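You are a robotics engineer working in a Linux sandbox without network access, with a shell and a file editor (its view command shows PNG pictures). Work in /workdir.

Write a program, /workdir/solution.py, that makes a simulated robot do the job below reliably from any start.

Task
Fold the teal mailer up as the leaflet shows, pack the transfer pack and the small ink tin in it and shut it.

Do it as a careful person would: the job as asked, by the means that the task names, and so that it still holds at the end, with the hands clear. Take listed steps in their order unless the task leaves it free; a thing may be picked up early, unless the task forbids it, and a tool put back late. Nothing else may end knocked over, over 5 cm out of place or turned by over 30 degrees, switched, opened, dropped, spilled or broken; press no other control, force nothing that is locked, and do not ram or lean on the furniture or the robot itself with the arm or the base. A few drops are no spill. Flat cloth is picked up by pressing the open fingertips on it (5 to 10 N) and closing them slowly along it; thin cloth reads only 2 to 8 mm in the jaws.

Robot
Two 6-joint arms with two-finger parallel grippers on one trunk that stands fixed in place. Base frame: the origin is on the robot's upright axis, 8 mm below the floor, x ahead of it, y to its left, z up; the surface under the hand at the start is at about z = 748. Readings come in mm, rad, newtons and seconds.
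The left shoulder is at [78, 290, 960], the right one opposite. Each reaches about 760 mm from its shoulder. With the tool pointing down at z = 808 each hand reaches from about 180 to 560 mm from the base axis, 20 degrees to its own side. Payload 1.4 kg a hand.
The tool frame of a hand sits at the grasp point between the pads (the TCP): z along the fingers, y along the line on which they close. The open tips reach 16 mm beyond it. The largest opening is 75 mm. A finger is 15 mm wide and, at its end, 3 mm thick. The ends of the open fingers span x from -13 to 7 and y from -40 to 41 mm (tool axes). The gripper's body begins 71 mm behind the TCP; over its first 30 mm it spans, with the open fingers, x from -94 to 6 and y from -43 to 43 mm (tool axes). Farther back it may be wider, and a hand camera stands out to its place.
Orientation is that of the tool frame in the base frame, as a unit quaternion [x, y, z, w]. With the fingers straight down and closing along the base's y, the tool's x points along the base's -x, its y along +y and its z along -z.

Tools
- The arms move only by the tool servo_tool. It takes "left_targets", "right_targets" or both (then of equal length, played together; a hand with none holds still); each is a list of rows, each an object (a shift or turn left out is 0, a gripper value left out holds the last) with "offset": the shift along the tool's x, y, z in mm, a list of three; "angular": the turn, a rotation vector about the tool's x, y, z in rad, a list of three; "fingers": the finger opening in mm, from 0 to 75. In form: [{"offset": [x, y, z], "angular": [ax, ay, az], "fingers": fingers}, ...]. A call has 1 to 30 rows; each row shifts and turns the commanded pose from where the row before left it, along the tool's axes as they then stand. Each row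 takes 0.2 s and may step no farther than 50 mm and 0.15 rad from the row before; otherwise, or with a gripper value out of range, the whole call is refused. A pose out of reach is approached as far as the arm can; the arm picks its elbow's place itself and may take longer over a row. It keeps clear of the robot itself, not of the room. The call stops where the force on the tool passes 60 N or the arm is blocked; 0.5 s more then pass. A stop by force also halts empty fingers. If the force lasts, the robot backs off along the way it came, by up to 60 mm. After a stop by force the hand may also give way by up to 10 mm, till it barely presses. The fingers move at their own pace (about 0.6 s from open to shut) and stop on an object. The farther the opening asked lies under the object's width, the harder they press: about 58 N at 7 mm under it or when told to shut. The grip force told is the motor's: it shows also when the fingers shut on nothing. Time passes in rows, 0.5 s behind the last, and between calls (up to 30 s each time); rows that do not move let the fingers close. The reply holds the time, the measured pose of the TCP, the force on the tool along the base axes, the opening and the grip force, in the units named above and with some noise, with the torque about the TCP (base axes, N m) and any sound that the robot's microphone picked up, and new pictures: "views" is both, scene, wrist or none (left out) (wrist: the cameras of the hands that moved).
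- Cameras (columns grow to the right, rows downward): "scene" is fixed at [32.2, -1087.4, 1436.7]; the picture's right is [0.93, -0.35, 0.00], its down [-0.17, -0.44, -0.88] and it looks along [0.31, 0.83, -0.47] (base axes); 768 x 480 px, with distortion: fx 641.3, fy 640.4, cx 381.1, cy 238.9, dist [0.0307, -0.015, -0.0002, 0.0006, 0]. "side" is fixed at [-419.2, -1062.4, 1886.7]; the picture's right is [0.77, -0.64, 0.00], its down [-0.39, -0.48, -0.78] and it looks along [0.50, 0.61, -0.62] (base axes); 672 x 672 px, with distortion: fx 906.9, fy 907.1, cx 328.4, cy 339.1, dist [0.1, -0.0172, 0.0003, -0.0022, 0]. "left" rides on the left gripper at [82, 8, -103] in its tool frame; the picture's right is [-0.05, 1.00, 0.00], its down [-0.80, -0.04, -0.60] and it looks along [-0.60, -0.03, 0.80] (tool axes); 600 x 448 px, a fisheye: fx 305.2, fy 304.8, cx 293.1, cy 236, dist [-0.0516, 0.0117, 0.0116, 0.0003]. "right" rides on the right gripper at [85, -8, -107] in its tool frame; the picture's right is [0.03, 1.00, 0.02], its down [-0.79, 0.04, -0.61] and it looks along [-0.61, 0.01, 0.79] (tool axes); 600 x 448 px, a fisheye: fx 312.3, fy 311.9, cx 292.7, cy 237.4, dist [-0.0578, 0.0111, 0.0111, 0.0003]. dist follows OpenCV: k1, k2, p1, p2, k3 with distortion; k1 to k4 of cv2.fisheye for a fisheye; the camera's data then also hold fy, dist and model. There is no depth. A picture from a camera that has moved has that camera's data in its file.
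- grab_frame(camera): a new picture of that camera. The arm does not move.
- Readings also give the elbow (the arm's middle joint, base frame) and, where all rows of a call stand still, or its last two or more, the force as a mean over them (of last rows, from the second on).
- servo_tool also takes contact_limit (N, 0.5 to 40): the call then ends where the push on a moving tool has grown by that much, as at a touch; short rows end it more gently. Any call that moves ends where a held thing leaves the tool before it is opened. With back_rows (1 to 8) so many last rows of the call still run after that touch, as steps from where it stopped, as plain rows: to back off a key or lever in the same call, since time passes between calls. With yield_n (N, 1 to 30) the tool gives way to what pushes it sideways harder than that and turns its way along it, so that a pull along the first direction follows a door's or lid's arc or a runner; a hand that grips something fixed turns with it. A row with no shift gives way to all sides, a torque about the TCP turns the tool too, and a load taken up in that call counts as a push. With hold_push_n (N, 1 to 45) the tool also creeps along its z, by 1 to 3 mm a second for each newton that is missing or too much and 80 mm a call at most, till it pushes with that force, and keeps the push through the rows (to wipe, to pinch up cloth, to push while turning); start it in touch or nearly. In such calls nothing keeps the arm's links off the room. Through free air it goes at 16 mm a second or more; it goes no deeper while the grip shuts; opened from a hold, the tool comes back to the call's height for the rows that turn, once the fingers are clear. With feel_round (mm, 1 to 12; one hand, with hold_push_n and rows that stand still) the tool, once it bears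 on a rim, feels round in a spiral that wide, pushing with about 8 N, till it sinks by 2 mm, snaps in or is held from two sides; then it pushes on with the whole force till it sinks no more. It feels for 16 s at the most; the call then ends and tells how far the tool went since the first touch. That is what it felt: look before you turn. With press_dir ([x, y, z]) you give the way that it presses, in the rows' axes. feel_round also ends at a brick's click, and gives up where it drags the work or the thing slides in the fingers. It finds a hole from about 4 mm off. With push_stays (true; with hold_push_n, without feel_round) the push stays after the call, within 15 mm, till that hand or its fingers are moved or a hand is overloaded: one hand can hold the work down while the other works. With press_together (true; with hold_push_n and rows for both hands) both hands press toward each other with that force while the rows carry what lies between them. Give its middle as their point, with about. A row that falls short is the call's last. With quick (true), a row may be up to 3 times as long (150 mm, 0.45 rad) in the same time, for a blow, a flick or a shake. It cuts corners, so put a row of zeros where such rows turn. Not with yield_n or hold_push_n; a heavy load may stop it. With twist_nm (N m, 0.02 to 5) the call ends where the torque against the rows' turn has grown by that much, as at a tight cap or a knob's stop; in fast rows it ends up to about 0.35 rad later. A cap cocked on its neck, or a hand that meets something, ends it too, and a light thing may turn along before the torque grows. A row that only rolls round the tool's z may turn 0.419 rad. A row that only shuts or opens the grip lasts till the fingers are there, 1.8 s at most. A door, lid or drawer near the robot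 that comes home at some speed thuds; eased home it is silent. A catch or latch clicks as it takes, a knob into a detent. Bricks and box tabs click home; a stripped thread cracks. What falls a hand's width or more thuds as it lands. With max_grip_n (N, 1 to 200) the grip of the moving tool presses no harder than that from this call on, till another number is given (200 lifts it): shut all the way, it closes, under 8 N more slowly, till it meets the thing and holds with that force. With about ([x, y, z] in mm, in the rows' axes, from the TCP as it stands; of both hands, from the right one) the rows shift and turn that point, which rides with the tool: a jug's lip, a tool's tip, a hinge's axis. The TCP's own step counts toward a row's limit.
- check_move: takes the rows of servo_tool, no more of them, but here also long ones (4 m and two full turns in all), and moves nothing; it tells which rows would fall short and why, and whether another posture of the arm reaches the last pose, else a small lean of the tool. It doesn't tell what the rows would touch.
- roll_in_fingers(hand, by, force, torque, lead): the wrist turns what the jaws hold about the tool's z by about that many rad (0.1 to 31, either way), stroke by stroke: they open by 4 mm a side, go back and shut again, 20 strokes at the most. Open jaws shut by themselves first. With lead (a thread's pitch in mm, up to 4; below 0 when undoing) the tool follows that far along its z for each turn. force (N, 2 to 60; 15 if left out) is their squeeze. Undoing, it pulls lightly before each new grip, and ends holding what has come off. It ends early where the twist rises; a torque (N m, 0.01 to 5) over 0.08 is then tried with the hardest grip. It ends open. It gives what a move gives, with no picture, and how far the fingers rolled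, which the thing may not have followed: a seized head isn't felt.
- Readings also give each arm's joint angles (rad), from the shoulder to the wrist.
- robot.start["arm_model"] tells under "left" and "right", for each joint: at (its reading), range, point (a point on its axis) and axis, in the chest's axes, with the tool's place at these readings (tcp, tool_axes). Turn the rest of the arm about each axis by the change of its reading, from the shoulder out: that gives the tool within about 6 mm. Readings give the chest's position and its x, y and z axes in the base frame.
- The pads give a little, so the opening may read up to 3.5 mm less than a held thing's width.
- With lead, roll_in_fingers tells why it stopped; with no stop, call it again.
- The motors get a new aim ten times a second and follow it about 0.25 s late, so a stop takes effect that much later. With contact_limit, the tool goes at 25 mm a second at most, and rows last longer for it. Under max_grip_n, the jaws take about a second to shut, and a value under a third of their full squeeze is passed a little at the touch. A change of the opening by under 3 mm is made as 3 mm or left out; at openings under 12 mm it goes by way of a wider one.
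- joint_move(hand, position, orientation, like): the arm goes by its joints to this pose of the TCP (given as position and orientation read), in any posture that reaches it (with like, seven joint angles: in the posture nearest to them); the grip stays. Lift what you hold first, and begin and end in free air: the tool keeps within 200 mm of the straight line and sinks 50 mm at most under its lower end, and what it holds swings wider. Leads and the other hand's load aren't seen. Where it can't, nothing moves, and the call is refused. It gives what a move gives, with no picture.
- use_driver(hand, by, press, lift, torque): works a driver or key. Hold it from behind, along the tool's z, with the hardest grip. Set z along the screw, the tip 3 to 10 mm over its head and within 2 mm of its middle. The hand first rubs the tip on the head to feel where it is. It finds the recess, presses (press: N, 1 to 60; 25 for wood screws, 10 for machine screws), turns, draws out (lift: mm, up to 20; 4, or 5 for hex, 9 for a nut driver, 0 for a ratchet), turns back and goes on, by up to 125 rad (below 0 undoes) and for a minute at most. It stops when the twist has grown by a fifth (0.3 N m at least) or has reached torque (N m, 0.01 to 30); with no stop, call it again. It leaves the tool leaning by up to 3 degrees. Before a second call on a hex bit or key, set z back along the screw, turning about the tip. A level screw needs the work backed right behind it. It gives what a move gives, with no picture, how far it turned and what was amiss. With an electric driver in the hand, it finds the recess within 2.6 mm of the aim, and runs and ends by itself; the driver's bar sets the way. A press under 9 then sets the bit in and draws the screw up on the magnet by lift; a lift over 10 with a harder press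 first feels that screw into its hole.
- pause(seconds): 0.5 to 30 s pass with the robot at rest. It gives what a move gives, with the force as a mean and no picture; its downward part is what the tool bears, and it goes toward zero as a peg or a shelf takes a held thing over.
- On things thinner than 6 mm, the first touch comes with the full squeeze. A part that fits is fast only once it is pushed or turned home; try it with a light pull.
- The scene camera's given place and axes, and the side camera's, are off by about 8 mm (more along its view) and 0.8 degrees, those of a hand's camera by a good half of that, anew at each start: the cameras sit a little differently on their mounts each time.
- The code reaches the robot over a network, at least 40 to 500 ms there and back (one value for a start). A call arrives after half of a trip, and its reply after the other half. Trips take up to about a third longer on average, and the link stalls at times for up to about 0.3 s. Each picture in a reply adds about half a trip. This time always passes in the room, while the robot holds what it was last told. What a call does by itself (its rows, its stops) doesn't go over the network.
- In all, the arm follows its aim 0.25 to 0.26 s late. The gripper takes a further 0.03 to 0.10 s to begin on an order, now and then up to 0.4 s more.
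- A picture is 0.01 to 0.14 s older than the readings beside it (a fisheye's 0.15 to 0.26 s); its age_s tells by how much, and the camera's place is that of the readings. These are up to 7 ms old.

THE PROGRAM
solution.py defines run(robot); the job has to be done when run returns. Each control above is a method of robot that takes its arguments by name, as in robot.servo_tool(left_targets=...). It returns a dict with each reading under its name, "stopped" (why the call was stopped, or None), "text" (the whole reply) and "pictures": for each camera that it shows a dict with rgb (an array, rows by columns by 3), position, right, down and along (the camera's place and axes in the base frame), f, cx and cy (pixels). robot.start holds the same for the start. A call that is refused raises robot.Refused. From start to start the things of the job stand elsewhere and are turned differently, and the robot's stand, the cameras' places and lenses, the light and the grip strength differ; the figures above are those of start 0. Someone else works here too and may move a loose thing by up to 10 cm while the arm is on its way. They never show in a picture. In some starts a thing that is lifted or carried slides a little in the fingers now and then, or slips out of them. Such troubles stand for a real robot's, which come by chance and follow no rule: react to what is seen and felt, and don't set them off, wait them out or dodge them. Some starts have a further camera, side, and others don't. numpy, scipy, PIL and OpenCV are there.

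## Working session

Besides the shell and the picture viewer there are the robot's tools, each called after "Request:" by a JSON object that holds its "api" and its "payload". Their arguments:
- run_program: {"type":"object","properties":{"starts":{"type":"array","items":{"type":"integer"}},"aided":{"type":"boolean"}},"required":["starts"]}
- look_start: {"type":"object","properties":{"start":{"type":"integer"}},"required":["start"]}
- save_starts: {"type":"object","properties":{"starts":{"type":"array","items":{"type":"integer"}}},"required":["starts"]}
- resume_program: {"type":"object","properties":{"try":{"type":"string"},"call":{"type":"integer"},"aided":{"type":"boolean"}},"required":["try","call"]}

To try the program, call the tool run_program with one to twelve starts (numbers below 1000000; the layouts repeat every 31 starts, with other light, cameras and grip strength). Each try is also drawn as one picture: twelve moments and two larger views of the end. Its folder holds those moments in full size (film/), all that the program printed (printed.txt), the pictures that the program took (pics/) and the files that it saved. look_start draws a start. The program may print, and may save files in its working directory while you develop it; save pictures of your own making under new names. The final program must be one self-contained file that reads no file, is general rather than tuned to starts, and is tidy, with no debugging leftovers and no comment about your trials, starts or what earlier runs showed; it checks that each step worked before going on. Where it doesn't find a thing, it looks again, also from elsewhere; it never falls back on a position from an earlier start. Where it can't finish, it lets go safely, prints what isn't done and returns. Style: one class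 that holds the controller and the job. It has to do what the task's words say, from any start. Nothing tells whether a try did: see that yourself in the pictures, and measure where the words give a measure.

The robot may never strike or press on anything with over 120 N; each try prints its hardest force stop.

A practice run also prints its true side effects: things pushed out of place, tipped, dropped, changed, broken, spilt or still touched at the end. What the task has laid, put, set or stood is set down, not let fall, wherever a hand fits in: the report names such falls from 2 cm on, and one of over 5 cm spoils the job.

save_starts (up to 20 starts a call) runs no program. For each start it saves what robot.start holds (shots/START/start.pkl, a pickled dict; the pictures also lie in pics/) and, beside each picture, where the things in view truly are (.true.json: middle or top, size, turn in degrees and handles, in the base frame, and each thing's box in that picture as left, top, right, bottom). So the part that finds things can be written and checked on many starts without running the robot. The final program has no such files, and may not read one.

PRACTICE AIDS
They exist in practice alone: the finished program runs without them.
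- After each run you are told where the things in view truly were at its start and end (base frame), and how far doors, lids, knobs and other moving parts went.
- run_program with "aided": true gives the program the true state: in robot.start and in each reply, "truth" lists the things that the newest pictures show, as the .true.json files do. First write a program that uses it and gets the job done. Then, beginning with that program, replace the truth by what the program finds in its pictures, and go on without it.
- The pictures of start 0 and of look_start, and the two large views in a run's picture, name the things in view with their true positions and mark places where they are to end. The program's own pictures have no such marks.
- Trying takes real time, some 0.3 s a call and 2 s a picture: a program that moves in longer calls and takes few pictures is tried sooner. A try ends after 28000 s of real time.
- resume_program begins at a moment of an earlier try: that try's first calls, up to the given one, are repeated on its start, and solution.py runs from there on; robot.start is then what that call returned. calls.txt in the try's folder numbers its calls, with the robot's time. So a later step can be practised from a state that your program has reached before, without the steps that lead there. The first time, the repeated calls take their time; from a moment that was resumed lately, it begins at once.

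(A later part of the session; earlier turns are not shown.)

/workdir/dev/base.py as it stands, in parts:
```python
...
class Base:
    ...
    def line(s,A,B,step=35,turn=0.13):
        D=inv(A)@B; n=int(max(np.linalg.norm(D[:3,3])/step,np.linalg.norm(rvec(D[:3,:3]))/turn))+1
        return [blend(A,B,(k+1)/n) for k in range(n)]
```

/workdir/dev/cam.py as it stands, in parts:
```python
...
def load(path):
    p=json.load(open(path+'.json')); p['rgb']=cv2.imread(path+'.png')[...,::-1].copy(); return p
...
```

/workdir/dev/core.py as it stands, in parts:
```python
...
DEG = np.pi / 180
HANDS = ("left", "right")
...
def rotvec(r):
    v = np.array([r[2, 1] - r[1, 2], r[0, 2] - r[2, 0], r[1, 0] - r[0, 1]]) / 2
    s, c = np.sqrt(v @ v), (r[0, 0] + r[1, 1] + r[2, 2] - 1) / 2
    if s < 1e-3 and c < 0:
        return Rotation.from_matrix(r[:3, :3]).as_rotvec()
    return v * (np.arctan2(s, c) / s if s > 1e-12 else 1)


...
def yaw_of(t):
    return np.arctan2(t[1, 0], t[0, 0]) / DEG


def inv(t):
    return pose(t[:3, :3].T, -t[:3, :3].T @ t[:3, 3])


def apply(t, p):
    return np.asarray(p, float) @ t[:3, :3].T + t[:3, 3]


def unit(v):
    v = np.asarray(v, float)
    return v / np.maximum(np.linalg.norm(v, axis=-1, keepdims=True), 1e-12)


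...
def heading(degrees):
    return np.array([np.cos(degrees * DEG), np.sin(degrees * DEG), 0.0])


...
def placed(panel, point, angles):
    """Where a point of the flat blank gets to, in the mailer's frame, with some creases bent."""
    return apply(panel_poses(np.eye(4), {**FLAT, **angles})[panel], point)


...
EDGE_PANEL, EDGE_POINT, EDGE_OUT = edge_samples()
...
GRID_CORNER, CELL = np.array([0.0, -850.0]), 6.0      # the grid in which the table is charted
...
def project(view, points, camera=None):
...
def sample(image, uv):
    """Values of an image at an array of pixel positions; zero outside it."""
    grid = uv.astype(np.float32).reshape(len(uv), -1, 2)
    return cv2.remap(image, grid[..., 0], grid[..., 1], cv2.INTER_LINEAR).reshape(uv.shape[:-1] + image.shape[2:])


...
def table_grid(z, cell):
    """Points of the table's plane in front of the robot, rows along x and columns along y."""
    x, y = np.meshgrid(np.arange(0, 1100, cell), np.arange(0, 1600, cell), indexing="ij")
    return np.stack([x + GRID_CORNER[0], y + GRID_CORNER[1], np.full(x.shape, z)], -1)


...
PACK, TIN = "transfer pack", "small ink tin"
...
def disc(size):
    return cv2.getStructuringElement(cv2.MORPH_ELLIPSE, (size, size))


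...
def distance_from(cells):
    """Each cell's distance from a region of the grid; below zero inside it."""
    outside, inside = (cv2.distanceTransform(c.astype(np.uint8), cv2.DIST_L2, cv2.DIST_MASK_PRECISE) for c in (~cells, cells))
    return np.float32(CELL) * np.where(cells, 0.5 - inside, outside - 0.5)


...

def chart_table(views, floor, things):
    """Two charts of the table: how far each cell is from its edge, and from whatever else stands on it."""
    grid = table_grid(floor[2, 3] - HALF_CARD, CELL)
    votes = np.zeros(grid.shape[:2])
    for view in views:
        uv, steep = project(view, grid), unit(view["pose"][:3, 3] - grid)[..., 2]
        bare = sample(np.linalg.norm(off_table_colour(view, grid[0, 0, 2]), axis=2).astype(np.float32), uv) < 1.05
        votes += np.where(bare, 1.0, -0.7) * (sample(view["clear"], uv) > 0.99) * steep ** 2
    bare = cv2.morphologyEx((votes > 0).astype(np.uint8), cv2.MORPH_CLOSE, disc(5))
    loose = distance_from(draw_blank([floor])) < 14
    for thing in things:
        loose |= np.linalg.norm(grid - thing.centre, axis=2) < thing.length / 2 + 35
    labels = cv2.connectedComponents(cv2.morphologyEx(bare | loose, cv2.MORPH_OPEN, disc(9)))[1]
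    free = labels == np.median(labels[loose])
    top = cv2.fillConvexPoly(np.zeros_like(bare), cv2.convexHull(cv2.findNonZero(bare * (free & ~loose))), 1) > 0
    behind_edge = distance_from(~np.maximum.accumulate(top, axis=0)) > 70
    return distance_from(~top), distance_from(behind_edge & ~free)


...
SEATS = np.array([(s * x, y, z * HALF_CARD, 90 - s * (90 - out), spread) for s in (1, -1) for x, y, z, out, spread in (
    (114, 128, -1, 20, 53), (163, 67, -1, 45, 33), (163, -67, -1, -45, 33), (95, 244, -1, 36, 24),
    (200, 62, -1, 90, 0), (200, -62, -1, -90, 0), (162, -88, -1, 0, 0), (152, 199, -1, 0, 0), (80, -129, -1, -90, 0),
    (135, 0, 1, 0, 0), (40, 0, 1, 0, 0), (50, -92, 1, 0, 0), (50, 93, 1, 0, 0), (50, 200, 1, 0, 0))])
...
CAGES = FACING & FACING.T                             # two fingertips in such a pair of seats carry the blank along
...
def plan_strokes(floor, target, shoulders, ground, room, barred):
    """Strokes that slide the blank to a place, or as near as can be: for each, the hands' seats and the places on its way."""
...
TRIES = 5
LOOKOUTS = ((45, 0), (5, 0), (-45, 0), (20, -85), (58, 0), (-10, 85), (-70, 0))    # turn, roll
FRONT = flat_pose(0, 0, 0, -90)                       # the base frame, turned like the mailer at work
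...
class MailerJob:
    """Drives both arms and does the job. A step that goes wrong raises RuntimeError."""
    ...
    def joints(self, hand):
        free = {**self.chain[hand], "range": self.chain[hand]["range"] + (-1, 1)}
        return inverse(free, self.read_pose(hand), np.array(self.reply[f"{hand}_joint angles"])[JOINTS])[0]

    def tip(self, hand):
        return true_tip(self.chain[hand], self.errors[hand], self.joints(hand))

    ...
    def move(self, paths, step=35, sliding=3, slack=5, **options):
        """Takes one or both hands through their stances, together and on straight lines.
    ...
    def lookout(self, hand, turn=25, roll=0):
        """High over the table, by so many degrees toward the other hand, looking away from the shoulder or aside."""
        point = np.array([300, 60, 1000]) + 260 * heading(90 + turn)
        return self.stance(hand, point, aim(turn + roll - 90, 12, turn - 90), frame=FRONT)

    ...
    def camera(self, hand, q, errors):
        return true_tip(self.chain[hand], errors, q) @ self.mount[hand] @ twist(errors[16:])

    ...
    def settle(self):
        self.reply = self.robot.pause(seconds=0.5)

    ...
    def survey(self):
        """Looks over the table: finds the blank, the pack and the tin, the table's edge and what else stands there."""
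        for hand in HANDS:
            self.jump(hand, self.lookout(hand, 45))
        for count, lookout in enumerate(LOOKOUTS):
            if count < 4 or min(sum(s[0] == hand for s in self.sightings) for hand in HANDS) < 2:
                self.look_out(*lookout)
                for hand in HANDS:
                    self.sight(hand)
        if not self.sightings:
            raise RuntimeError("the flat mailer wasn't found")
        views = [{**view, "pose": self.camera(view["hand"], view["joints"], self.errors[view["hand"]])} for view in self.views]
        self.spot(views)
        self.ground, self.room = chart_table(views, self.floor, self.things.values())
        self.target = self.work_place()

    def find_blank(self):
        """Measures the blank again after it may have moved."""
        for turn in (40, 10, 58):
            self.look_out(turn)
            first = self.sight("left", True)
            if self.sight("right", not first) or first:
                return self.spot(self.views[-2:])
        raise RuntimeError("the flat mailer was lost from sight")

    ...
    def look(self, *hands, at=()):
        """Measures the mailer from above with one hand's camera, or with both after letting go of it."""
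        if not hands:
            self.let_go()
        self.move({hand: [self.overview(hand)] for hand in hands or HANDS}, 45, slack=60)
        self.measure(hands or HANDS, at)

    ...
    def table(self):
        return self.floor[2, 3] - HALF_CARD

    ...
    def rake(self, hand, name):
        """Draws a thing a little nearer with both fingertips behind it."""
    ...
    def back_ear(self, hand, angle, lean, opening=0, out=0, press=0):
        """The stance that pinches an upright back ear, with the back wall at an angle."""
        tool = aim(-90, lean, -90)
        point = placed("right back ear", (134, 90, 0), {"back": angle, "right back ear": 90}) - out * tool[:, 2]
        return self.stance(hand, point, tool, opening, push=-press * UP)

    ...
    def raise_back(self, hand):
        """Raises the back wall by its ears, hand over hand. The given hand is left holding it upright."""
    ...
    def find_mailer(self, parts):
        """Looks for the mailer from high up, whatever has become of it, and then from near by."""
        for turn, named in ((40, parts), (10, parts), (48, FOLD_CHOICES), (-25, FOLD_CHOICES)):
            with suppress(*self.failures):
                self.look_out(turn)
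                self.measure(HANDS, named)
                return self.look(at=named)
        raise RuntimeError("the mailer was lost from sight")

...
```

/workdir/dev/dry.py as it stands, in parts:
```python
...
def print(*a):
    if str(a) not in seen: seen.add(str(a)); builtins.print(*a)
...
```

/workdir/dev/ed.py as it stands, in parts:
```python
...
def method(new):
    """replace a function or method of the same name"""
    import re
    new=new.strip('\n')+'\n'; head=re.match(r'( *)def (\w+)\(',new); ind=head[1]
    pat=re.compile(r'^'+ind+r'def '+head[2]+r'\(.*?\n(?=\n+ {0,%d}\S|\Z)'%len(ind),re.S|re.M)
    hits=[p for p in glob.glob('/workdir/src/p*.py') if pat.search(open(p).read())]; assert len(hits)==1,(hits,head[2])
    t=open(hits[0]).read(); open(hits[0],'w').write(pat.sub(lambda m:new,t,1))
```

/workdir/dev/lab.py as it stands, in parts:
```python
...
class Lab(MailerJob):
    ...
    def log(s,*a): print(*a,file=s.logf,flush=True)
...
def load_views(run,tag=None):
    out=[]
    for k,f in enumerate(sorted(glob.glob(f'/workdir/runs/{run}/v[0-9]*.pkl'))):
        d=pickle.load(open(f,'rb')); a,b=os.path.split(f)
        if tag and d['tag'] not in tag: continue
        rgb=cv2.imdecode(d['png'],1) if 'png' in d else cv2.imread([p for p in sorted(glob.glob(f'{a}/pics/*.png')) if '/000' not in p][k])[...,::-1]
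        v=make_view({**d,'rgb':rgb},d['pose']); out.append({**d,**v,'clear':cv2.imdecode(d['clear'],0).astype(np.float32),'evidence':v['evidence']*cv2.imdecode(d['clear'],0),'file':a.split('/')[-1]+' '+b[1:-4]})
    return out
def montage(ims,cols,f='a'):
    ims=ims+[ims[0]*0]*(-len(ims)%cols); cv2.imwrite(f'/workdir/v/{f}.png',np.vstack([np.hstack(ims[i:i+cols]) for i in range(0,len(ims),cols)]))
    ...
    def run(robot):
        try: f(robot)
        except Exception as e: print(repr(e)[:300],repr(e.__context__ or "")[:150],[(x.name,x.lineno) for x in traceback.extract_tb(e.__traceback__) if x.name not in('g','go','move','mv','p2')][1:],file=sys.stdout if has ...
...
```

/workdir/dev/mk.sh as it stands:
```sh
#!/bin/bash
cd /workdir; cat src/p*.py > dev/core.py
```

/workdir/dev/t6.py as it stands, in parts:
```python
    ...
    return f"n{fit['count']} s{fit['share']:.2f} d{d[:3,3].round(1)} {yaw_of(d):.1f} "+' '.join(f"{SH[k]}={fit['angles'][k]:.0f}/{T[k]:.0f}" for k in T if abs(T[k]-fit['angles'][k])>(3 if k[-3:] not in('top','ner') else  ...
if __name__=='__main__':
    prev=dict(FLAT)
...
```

```bash
cd /workdir && ./S 4
```

```text
## 092_start1 slide [[-163,67],[163,-67]]>-41 slide [[-163,67],[163,-67]]>-90 >calibrate >L wing >R wing @119 Lw=95 >lift_front R @151 F=23 Rfe=34 | box[3 4] >raise_front R @156 | box[3 4] @166 F=47 @175 Rfe=-1 @191 F=87 Lfe=-36 Rfe=-36 >turn_ear L @196 Rw=95 | box[0 4] @205 Lfe=7 >turn_ear L @219 Lfe=85 >turn_ear R @233 Rfe=7 | box[1 4] >turn_ear R @247 Rfe=85 >L back ear @269 Lbe=95 >R back ear @291 Rbe=94 | box[1 4] >fold_side R @308 B=81 lid=-31 Lbe=89 Rbe=89 ERR lid-6 lift_side @323 B=78 F=92 ERR lid-5 KEY R hand out of reach, approached as far as the arm can row 1 (row 1: the arm can't take that pose from this posture; short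 by 0.0 mm and 0.07 rad) roll_side TROUBLE 330 a move was cut short (["R hand out of reach, approached as far as the arm can: row 1 (row 1: the arm can't take that pose from this posture; short ['fold_side:1607', 'roll_side:1563', 'withdraw:1615'] f@339 B=33 F=70 Lbe=86 Lfe=67 Rbe=86 Ro=50 Rt=29 Ri=65 | box[5 -16] ERR F+14 Lfe+17 Rt+14 Ri-36 0.75 f@343 ERR Lfe+15 Rt+18 Ri-19 >bring_back @353 | box[2 4] ERR Lfe+12 Rt+16 Ri-18 >raise_front R @358 B=28 Lbe=82 | box[1 4] ERR Lbe+5 Lfe+10 Rt+16 Ri-16 TROUBLE 358 the R hand can't reach [350 -106 836] ['raise_front:1471', 'flatten_ear:1458', 'pinch:1330', 'plan:873'] f@367 Lbe=78 | box[2 -9] ERR B-13 F+9 Lbe+10 Lfe-68 Rfe+18 Rt+11 Ri-20 0.67 f@371 ERR B-9 F+15 Lfe-68 Rfe-31 Rt+10 Ri-21 0.77 >bring_back @381 B=32 F=76 | box[7 -8] ERR B-7 F+11 Lfe-68 Rbe-5 Rfe-30 Rt+8 Ri-25 0.69 >turn_ear L @386 F=79 lid=-26 Rbe=104 Rfe=11
SystemError('too many troubles') RuntimeError("the fingers didn't catch the card") [('run', 7), ('run', 1803), ('work', 1796), ('_attempt', 129), ('attempt', 1786), ('_recover', 133)] 
## 092_start15 KEY L hand out of reach, approached as far as the arm can row 18 (row 18: the arm would meet the other arm; short by 7.0 mm and 0.087 rad) KEY R hand out of reach, approached as far as the arm can row 18 (row 18: the arm would meet the other arm; short by 4.0 mm and 0.052 rad)
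Giving up: a move was cut short (['left hand out of reach, approached as far as the arm can: row 18 (row 18: the arm would meet the other arm; short by 7.0 mm and 0.087 rad)', 'right hand out of reach, approached as far as the arm can: row 18 (row 18: the arm would meet the other arm; short by 4.0 mm and 0.052 rad)']). Not done: the whole job. 
## 092_start20 rake set_aside set_aside slide [[95,244],[-163,-67]]>40 set_aside slide [[50,200],[-163,67]]>58 slide [[95,244],[-163,-67]]>30 slide [[-95,244],[-135,0]]>17 slide [[95,244],[-163,-67]]>22 slide [[50,200],[-163,67]]>44 slide [[-95,244],[-135,0]]>20 slide [[95,244],[-163,-67]]>24 slide [[50,200],[-163,67]]>45 slide [[-95,244],[-135,0]]>21 slide [[95,244],[-163,-67]]>26
Giving up: the blank couldn't be brought within reach of both hands. Not done: bring the mailer within reach; crease the lid's left wing; crease the lid's right wing; raise the front wall; turn the left front ear in; turn the right front ear in; turn the left back ear in; turn the right back ear in; roll the right wall over the ears; roll the left wall over the ears; put the transfer pack in; put the small ink tin in; shut the lid. 
## 092_start27 set_aside slide [[-163,-67],[163,67]]>-90 >calibrate >L wing >R wing @125 Lw=95 >lift_front R @157 F=23 Rfe=35 >raise_front R @172 F=48 @181 Rfe=-1 @197 F=90 Lfe=-41 Rfe=-41 >turn_ear L @202 Rw=95 @211 Lfe=7 >turn_ear L @225 Lfe=85 >turn_ear R @239 Rfe=6 >turn_ear R @253 Rfe=85 >L back ear @258 | box[0 4] @275 Lbe=94 >R back ear @297 Rbe=94 >fold_side R @314 B=82 lid=-37 Lbe=90 Rbe=89 lift_side @329 | box[0 10] ERR F-7 roll_side @LOST 339 B=78 Rt=30 Ri=66 | box[-4 17] yaw3 ERR B+12 Rt+59 Ri+24 0.56 TROUBLE 339 the mailer isn't where it was ['fold_side:1595', 'look:1083', '_measure:105', 'measure:1091'] f@348 B=33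 F=85 Lfe=63 Ro=49 | box[1 -10] ERR F+9 Lfe+21 Rt+23 0.78 f@352 | box[-1 -5] ERR F+9 Lfe+20 Rt+12 Ri-27 0.75 >bring_back @362 | box[-3 -8] ERR B-5 F+12 Lfe+19 Rt+10 Ri-28 0.70 >fold_side R TROUBLE 368 the fingers didn't catch the card ['fold_side:1592', 'raise_back:1520', 'pinch:1333'] f@377 B=38 Lbe=94 Rbe=74 Ro=38 Rt=27 Ri=60 ERR Lfe+18 Rbe+9 Rt+21 Ri-25 f@381 ERR Rt+21 Ri-22 >bring_back @391 F=72 | box[1 4] ERR Rt+20 Ri-19 >turn_ear L @396 B=22 lid=-31 Rbe=62 Ro=9 Rt=36 Ri=86 | box[0 5] ERR B+6 Rbe+14 Ro+29 Rt+11 Ri-45 0.78 @405 B=29 Lfe=88 Rbe=74 Ro=23 Rt=30 Ri=65 ERR Ro+12 Rt+17 Ri-22 0.79 >raise_front R @410 B=14 lid=-19 Lbe=97 | box[-1 6] ERR B+11 lid-10 Rt+18 Ri-20 TROUBLE 410 the R hand can't reach [369 -113 843] ['raise_front:1471', 'flatten_ear:1458', 'pinch:1330', 'plan:873']
SystemError('too many troubles') RuntimeError("the right hand can't reach [ 369. -113.  843.]") [('run', 7), ('run', 1803), ('work', 1796), ('_attempt', 129), ('attempt', 1786), ('_recover', 133)] 
```

```bash
cd /workdir && cat > dev/t10.py <<'E'
import sys,glob,pickle; sys.path.insert(0,'/workdir/dev')
from core import *
for f in sorted(glob.glob(f'/workdir/runs/{sys.argv[1]}/v*_left.pkl')):
    v=pickle.load(open(f,'rb'))
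    if v['tag']=='find_blank':
        m=v['truth']['teal mailer']; print(f[-12:-9],'meant',v['floor'][:2,3].astype(int),round(yaw_of(v['floor'])),'true',m['centre'][:2],m['yaw'],v['truth'][PACK]['centre'][:2])
E
python3 dev/t10.py 092_start20; sed -n 1613,1617p dev/core.py; python3 - <<'E'
import sys; sys.path.insert(0,'/workdir/dev')
from lab import *
ims=[]
for run,c in(('092_start27','314'),('092_start1','323')):
  v=[v for v in load_views(run,['fold_side']) if c in v['file']][0]; im=np.clip(v['rgb'][...,::-1]*1.6,0,255).astype(np.uint8)
  u=project(v,apply(v['floor'],[-100,0,45])).astype(int); ims.append(cv2.resize(cv2.getRectSubPix(im,(160,120),(int(u[0]),int(u[1]))),None,fx=3.5,fy=3.5,interpolation=cv2.INTER_CUBIC))
montage(ims,2)
E
```

```text
037 meant [515  14] 37 true [532.0, 23.0] 40.0 [512.0, 381.0]
052 meant [509  16] 40 true [532.0, 23.0] 40.0 [507.0, 405.0]
062 meant [540 -13] 40 true [545.0, 10.0] 40.0 [507.0, 405.0]
077 meant [520   3] 40 true [545.0, 10.0] 40.0 [488.0, 457.0]
087 meant [573  40] 58 true [592.0, 32.0] 52.0 [488.0, 457.0]
097 meant [557 -17] 30 true [575.0, -5.0] 35.0 [488.0, 457.0]
107 meant [569 -50] 17 true [600.0, -34.0] 22.0 [488.0, 457.0]
117 meant [515 -42] 22 true [555.0, -32.0] 26.0 [488.0, 457.0]
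127 meant [588 -17] 44 true [607.0, -22.0] 39.0 [488.0, 457.0]
137 meant [601 -66] 20 true [633.0, -44.0] 25.0 [488.0, 457.0]
147 meant [519 -50] 24 true [554.0, -40.0] 28.0 [488.0, 457.0]
157 meant [586 -23] 45 true [604.0, -29.0] 39.0 [488.0, 457.0]
167 meant [597 -72] 21 true [628.0, -52.0] 26.0 [488.0, 457.0]
177 meant [541 -54] 26 true [577.0, -45.0] 29.0 [488.0, 457.0]
        self.go(hand, eased)
        self.goal[hand] = eased._replace(opening=self.width(hand))
        self.go(hand, *[eased._replace(opening=opening)] * 2, Stance(eased.pose @ shift(-0.15 * by, 0, -by), opening, eased.push),
                slack=40, max_grip_n=200)
Traceback (most recent call last):
  File "<stdin>", line 5, in <module>
IndexError: list index out of range
```

View /workdir/v/a.png

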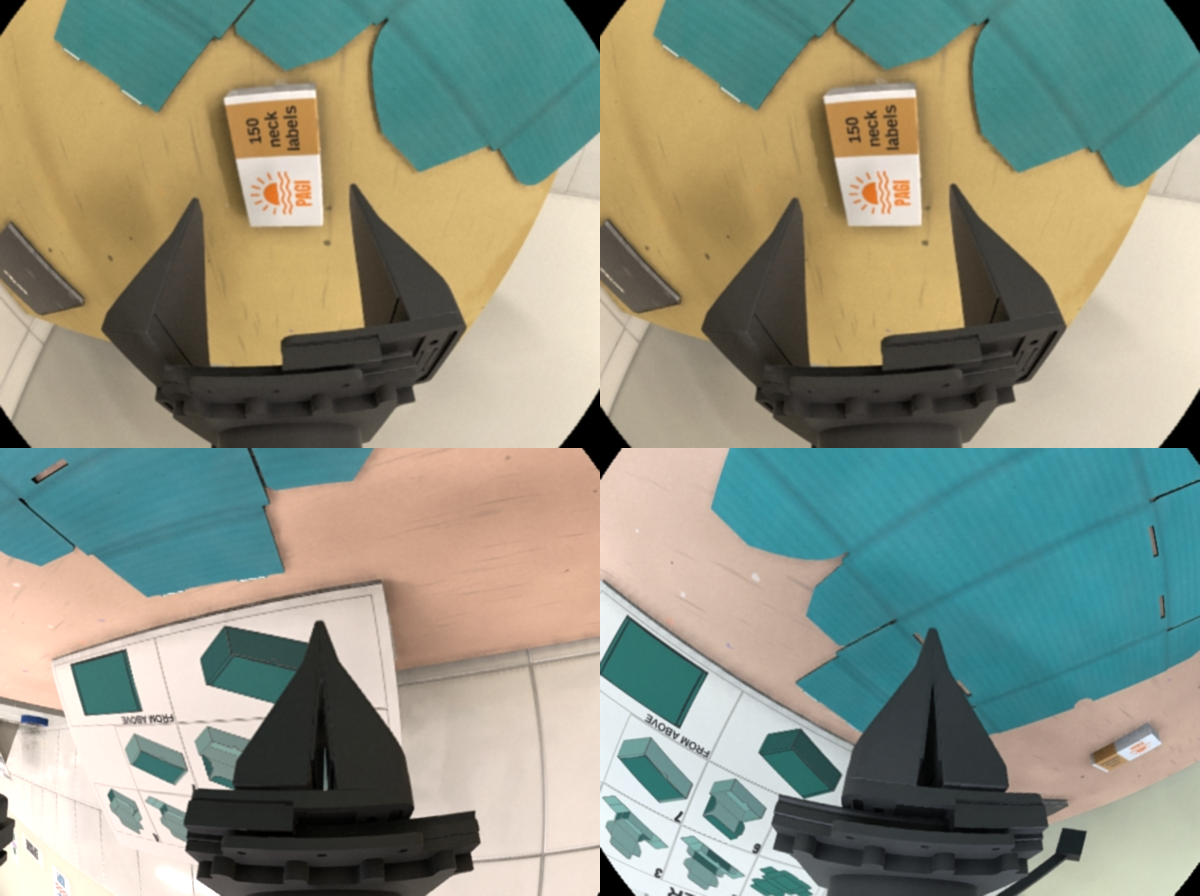

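```bash
cd /workdir && cat > dev/t9.py <<'E'
import sys; sys.path.insert(0,'/workdir/dev')
from lab import *
def replay(run):
    n=int(run.split('start')[1]); V=load_views(run); S=[v for v in V if v['tag']=='survey']
    class R: start=pickle.load(open(f'/workdir/shots/{n}/start.pkl','rb')); Refused=ValueError
    s=MailerJob(R); it=iter(S)
    def view(h): v=next(it); return {**v,'pose':s.camera(h,v['joints'],s.errors[h])}
    s.view=view; s.jump=s.look_out=lambda *a:None; s.survey(); return s,V
if __name__=='__main__':
  s,V=replay(sys.argv[1]); L=[v for v in V if v['tag']=='slide' and v['hand']=='left']; print(s.target[:2,3],yaw_of(s.target))
  pickle.dump((s.floor,s.target,s.ground,s.room),open('/workdir/dev/chart%s.pkl'%sys.argv[1].split('start')[1],'wb'))
  sh=[s.chain[h]['point'][0] for h in HANDS]; ims=[]
  for v in L[:3]:
    P=plan_strokes(v['floor'],s.target,sh,s.ground,s.room,CAGES&False); P=[(SEATS[list(n)],p) for n,p in P]
    print([(n[:,:2].astype(int).tolist(),p[-1][:2,3].astype(int).tolist(),round(yaw_of(p[-1]))) for n,p in P])
    im=cv2.resize(np.dstack([(s.ground>0)*120+(s.ground>22)*60,(s.room>0)*120+(s.room>45)*60,(s.room>0)*120]).astype(np.uint8),None,fx=3,fy=3)
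    px=lambda p:tuple(int(a) for a in ((p[:2]-GRID_CORNER)/2)[::-1])
    if P:
        for pl,c in((P[0][1][0],(0,0,0)),(P[0][1][-1],(255,255,255))):
            for p in apply(pl,EDGE_POINT): cv2.circle(im,px(p),1,c,-1)
        for pl in P[0][1]:
            for p in apply(pl,P[0][0][:,:3]): cv2.circle(im,px(p),3,(0,0,255),-1)
    ims.append(im[50:470,200:650])
  montage(ims,3)
E
python3 dev/t9.py 092_start20;  python3 - <<'E'
import sys; sys.path.insert(0,'/workdir/dev')
from lab import *
ims=[]
for run,c in(('092_start27','314'),('092_start1','323'),('084_start12','330')):
  v=[v for v in load_views(run) if ' '+c in v['file']][0]; im=np.clip(v['rgb'][...,::-1]*1.6,0,255).astype(np.uint8).copy()
  u=project(v,apply(v['floor'],[-100,0,45])).astype(int); ims.append(cv2.resize(cv2.getRectSubPix(im,(150,140),(int(u[0]),int(u[1]))),None,fx=3,fy=3,interpolation=cv2.INTER_CUBIC))
cv2.imwrite('v/a.png',np.vstack([cv2.imread('v/a.png'),np.hstack(ims)]))
E
```

```text
Traceback (most recent call last):
  File "/workdir/dev/t9.py", line 10, in <module>
    s,V=replay(sys.argv[1]); L=[v for v in V if v['tag']=='slide' and v['hand']=='left']; print(s.target[:2,3],yaw_of(s.target))
        ~~~~~~^^^^^^^^^^^^^
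  File "/workdir/dev/t9.py", line 8, in replay
    s.view=view; s.jump=s.look_out=lambda *a:None; s.survey(); return s,V
                                                   ~~~~~~~~^^
  File "/workdir/dev/core.py", line 1050, in survey
    self.sight(hand)
    ~~~~~~~~~~^^^^^^
  File "/workdir/dev/core.py", line 993, in sight
    view = self.view(hand)
  File "/workdir/dev/t9.py", line 7, in view
    def view(h): v=next(it); return {**v,'pose':s.camera(h,v['joints'],s.errors[h])}
                   ~~~~^^^^
StopIteration
Traceback (most recent call last):
  File "<stdin>", line 7, in <module>
ValueError: all the input array dimensions except for the concatenation axis must match exactly, but along dimension 1, the array at index 0 has size 1200 and the array at index 1 has size 1350
```

View /workdir/v/a.png

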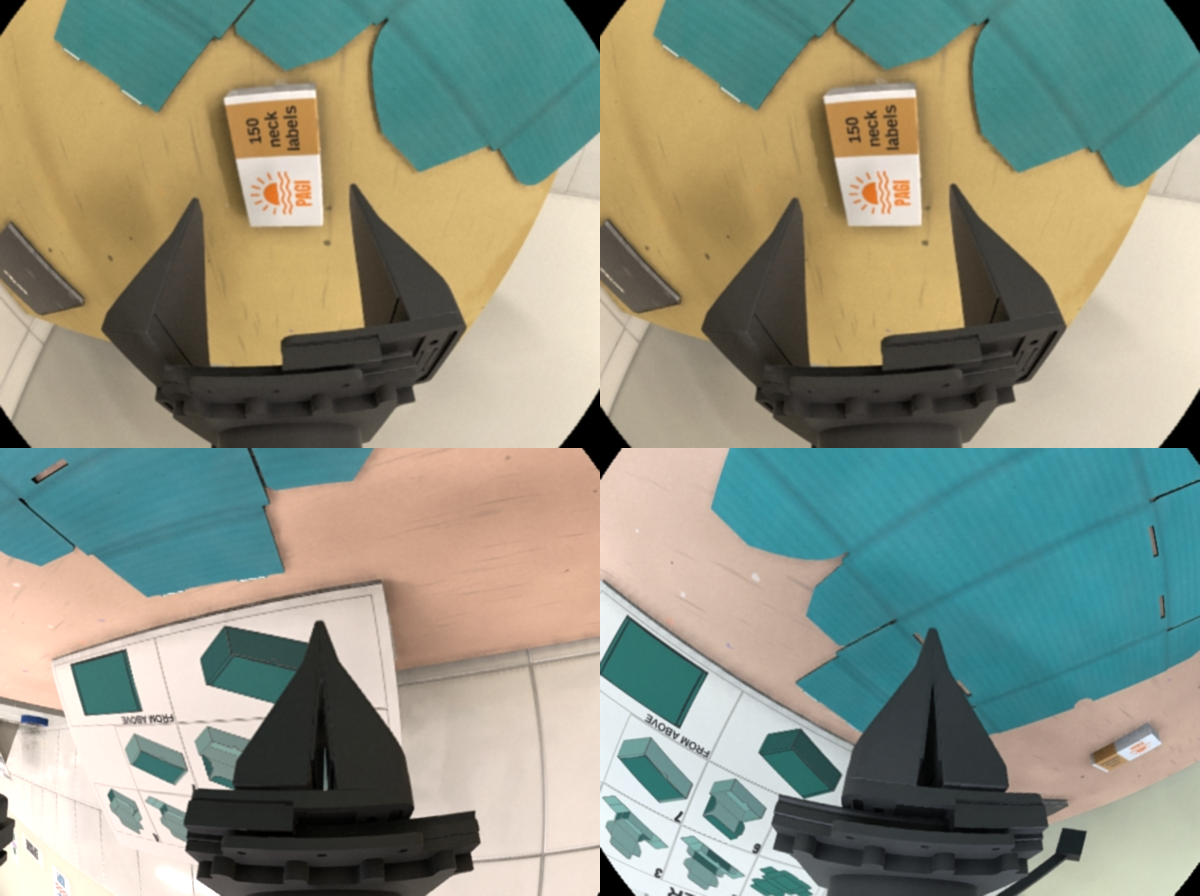

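```bash
cd /workdir && sed -i "s/def view(h): v=next(it);/def view(h): v=next(it); s.joints=lambda h:v['joints'];/" dev/t9.py && python3 dev/t9.py 092_start20 &&  python3 - <<'E'
import sys; sys.path.insert(0,'/workdir/dev')
from lab import *
ims=[]
for run,c in(('092_start27','314'),('092_start1','323'),('084_start12','330')):
  v=[v for v in load_views(run) if ' '+c in v['file']][0]; im=np.clip(v['rgb'][...,::-1]*1.6,0,255).astype(np.uint8).copy()
  u=project(v,apply(v['floor'],[-100,0,45])).astype(int); ims.append(cv2.resize(cv2.getRectSubPix(im,(150,140),(int(u[0]),int(u[1]))),None,fx=3,fy=3,interpolation=cv2.INTER_CUBIC))
cv2.imwrite('v/a.png',np.vstack([cv2.imread('v/a.png'),np.hstack(ims)])); print('ok')
E
```

```text
[402.   0.] -90.0
[([[95, 244], [-163, -67]], [540, -13], 40), ([[40, 0], [-200, -62]], [534, -2], 22), ([[95, 244], [-163, -67]], [517, -51], 22), ([[-95, 244], [-135, 0]], [523, -132], -13), ([[-163, 67], [163, -67]], [544, -123], -35)]
[([[50, 200], [-163, 67]], [573, 40], 58), ([[40, 0], [-200, -62]], [557, 58], 23), ([[-95, 244], [-135, 0]], [567, 17], 5), ([[-152, 199], [-135, 0]], [549, -61], -30), ([[-163, 67], [163, -67]], [442, 0], -90)]
[([[95, 244], [-163, -67]], [557, -17], 30), ([[-114, 128], [-50, -92]], [590, -21], 12), ([[95, 244], [-114, 128]], [529, -37], 12), ([[-95, 244], [-135, 0]], [531, -80], -6), ([[-152, 199], [-50, -92]], [555, -102], -24)]
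ok
```

View /workdir/v/a.png

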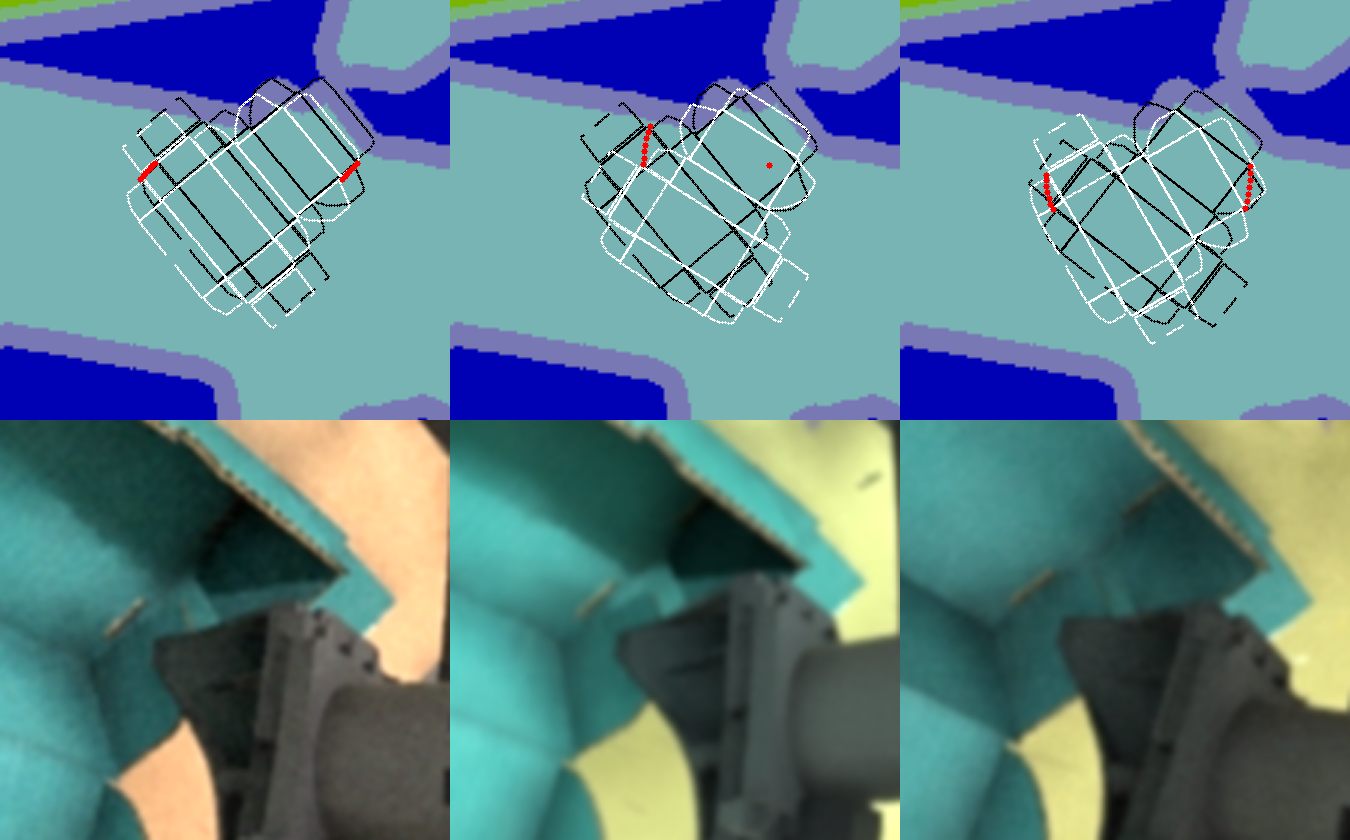

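```bash
cd /workdir && python3 - <<'E'
import sys; sys.path.insert(0,'/workdir/dev'); from ed import *
sub('''    labels = cv2.connectedComponents(cv2.morphologyEx(bare | loose, cv2.MORPH_OPEN, disc(9)))[1]
''','''    behind = behind_edge(grid, np.clip(votes, -1, 1) * ~loose)
    bare[behind < 0] = 0
    labels = cv2.connectedComponents(cv2.morphologyEx(bare | loose, cv2.MORPH_OPEN, disc(9)))[1]
''')
sub('''    behind_edge = distance_from(~np.maximum.accumulate(top, axis=0)) > 70
    return distance_from(~top), distance_from(behind_edge & ~free)''','''    return distance_from(~top), distance_from((behind > 70) & ~free)''')
sub('''def chart_table(views''','''def behind_edge(grid, votes):
    """How far each cell lies behind the table's near edge: the straight line that best parts the votes for and against."""
    near, lines = (np.abs(grid[..., 1]) < 600) & (np.abs(grid[..., 0] - 350) < 250), []
    for turn in range(-40, 41):
        depth = grid @ heading(turn)
        order = np.argsort(depth[near])
        before = np.cumsum(votes[near][order])
        lines.append((before.min(), depth - depth[near][order][before.argmin()]))
    return min(lines, key=lambda line: line[0])[1]


def chart_table(views''')
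sub("LOOKOUTS = ((45, 0), (5, 0), (-45, 0), (20, -85), (58, 0), (-10, 85), (-70, 0))    # turn, roll",
    "# Where the cameras look from: the left hand's turn, the right hand's, and their roll.\nLOOKOUTS = ((45, 45, 0), (5, 5, 0), (-45, -45, 0), (20, 20, -85), (20, 20, 0), (72, -15, 0), (20, -70, 0), (-70, 20, 0), (-15, 72, 0))")
method('''
    def look_out(self, left, right, roll=0):
        self.move({hand: [self.lookout(hand, turn, roll)] for hand, turn in zip(HANDS, (left, right))})
        self.settle()
''')
sub('''        for turn in (40, 10, 58):
            self.look_out(turn)
''','''        for turns in ((40, 40), (10, 10), (65, 0), (0, 65)):
            self.look_out(*turns)
''')
sub('''(48, FOLD_CHOICES), (-25, FOLD_CHOICES)):
            with suppress(*self.failures):
                self.look_out(turn)''','''(45, FOLD_CHOICES), (-25, FOLD_CHOICES)):
            with suppress(*self.failures):
                self.look_out(turn, turn)''')
sub('''            if count < 4 or min(sum(s[0] == hand for s in self.sightings) for hand in HANDS) < 2:
                self.look_out(*lookout)
''','''            if count < 4 or min(sum(s[0] == hand for s in self.sightings) for hand in HANDS) < 2:
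                with suppress(*self.failures):
                    self.look_out(*lookout)
''')
sub('placed("right back ear", (134, 90, 0)','placed("right back ear", (124, 94, 0)')
E
grep -n "^HANDS" src/*.py; cat > dev/t11.py <<'E'
import sys; sys.path.insert(0,'/workdir/dev')
from t9 import *
ims=[]
for run in sys.argv[1:]:
    try: s,V=replay(run)
    except StopIteration: print(run,'short'); continue
    P=plan_strokes(s.floor,s.target,[s.chain[h]['point'][0] for h in HANDS],s.ground,s.room,CAGES&False)
    print(run,s.target[:2,3],yaw_of(s.target),[(SEATS[list(n),:2].astype(int).tolist(),p[-1][:2,3].astype(int).tolist(),round(yaw_of(p[-1]))) for n,p in P])
    g=table_grid(s.table(),CELL); acc=0; W=1e-6
    for v in s.views:
        v={**v,'pose':s.camera(v['hand'],v['joints'],s.errors[v['hand']])}; uv=project(v,g); w=(sample(v['clear'],uv)>.99)*unit(v['pose'][:3,3]-g)[...,2]**6; acc=acc+w[...,None]*sample(v['rgb'],uv); W=W+w
    im=cv2.resize((acc/W[...,None])[...,::-1].astype(np.uint8),None,fx=2,fy=2)
    for m,c in((s.ground>0,(255,0,0)),(s.room>0,(0,0,255))): cv2.drawContours(im,cv2.findContours(cv2.resize(m.astype(np.uint8),None,fx=2,fy=2),cv2.RETR_LIST,1)[0],-1,c,1)
    cv2.putText(im,run,(5,20),0,.5,(255,255,255)); ims.append(im[:330])
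montage(ims,3)
E
python3 dev/t11.py 092_start20 092_start1 092_start27 091_start0 091_start9 084_start12
```

```text
src/p1_geometry.py:16:HANDS = ("left", "right")
092_start20 [394.   0.] -90.0 [([[95, 244], [-163, -67]], [497, 5], 15), ([[-114, 128], [-50, -92]], [527, -7], -3), ([[-95, 244], [-135, 0]], [518, -48], -21), ([[-163, 67], [163, -67]], [423, 0], -87), ([[-114, 128], [114, 128]], [394, 0], -90)]
092_start1 [394.   0.] -90.0 [([[-163, 67], [163, -67]], [353, -41], -41), ([[-163, 67], [163, -67]], [394, 0], -90)]
092_start27 [394.   0.] -90.0 [([[-163, -67], [163, 67]], [394, 0], -90)]
091_start0 [394.   0.] -90.0 [([[163, -67], [-114, 128]], [430, 38], 156), ([[-163, -67], [95, 244]], [412, 40], -138), ([[-163, -67], [163, 67]], [394, 0], -90)]
091_start9 [386.   0.] -90.0 [([[-163, -67], [95, 244]], [352, 47], -149), ([[-163, -67], [163, 67]], [386, 0], -90)]
084_start12 [394.   0.] -90.0 [([[-163, -67], [163, 67]], [394, 0], -90)]
```

View /workdir/v/a.png

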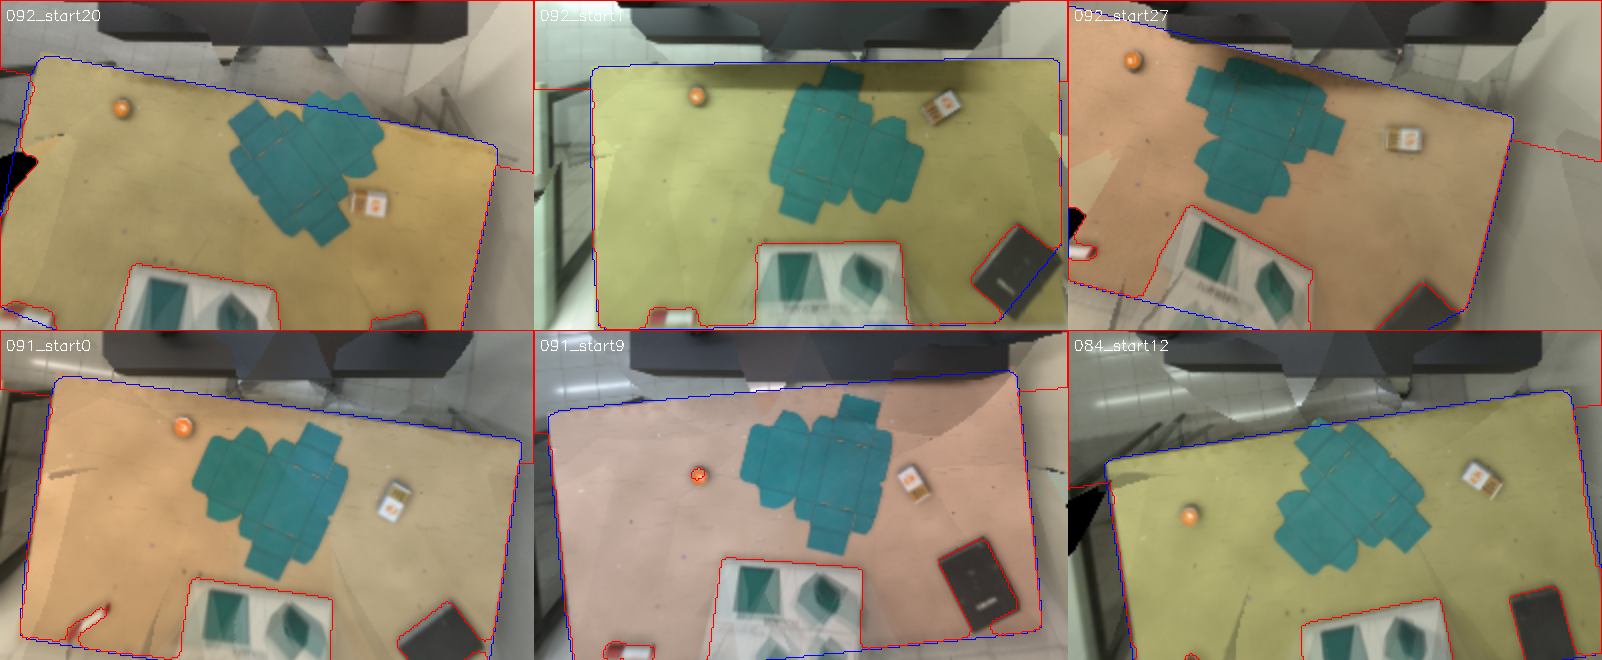

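```bash
cd /workdir
cat > solution.py <<'E'
import sys; sys.path.insert(0,'/workdir/dev')
from lab import *
@guarded
def run(robot):
    s=Lab(robot,'092_start27/c297')
    s.auto=('scene','left'); s.show=(11,12); s.zoom=380
    s.raise_back('left')
    s.log(s.joints('left').round(2).tolist(),s.chain['left']['range'].tolist(),rotvec(s.tip('left')@inv(s.goal['left'].pose))/DEG)
    s.auto=None
    s.look('right',at=['right wall'])
E
python3 dev/dry.py 2>&1 | tail -15
```

```text
8 raise_back:1531 card -4 right cam front
raise_back>lay_lid_back:1520 card -14 left rail tuck
raise_back:1537 card 5 right cam right front ear
raise_back>lay_lid_back:1520 card -24 right rail tuck
dry done
```

```bash
cd /workdir && cat solution.py | head -60 && wc -l src/*.py && ls dev
```

```text
import sys; sys.path.insert(0,'/workdir/dev')
from lab import *
@guarded
def run(robot):
    s=Lab(robot,'092_start27/c297')
    s.auto=('scene','left'); s.show=(11,12); s.zoom=380
    s.raise_back('left')
    s.log(s.joints('left').round(2).tolist(),s.chain['left']['range'].tolist(),rotvec(s.tip('left')@inv(s.goal['left'].pose))/DEG)
    s.auto=None
    s.look('right',at=['right wall'])
  267 src/p1_geometry.py
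  311 src/p20_vision.py
  102 src/p21_tracking.py
   83 src/p22_strokes.py
  216 src/p3_motion.py
  139 src/p4_seeing.py
  210 src/p5_placing.py
  367 src/p6_folding.py
  131 src/p7_job.py
 1826 total
__pycache__
base.py
c1.py
c2.py
c3.py
c4.py
c5.py
c6.py
cam.py
chart20.pkl
chk.py
core.py
dry.py
ed.py
exp.py
fit0.py
kin.py
lab.py
m1.py
mk.sh
mont.py
place.py
r1.py
r2.py
r3.py
r4.py
r5.py
r6.py
r7.py
t1.py
t10.py
t11.py
t2.py
t3.py
t4.py
t5.py
t6.py
t7.py
t8.py
t9.py
tools_summary.py
whole.py
x_crank.py
x_ear.py
x_front.py
x_front2.py
x_pry.py
x_zfold.py
```

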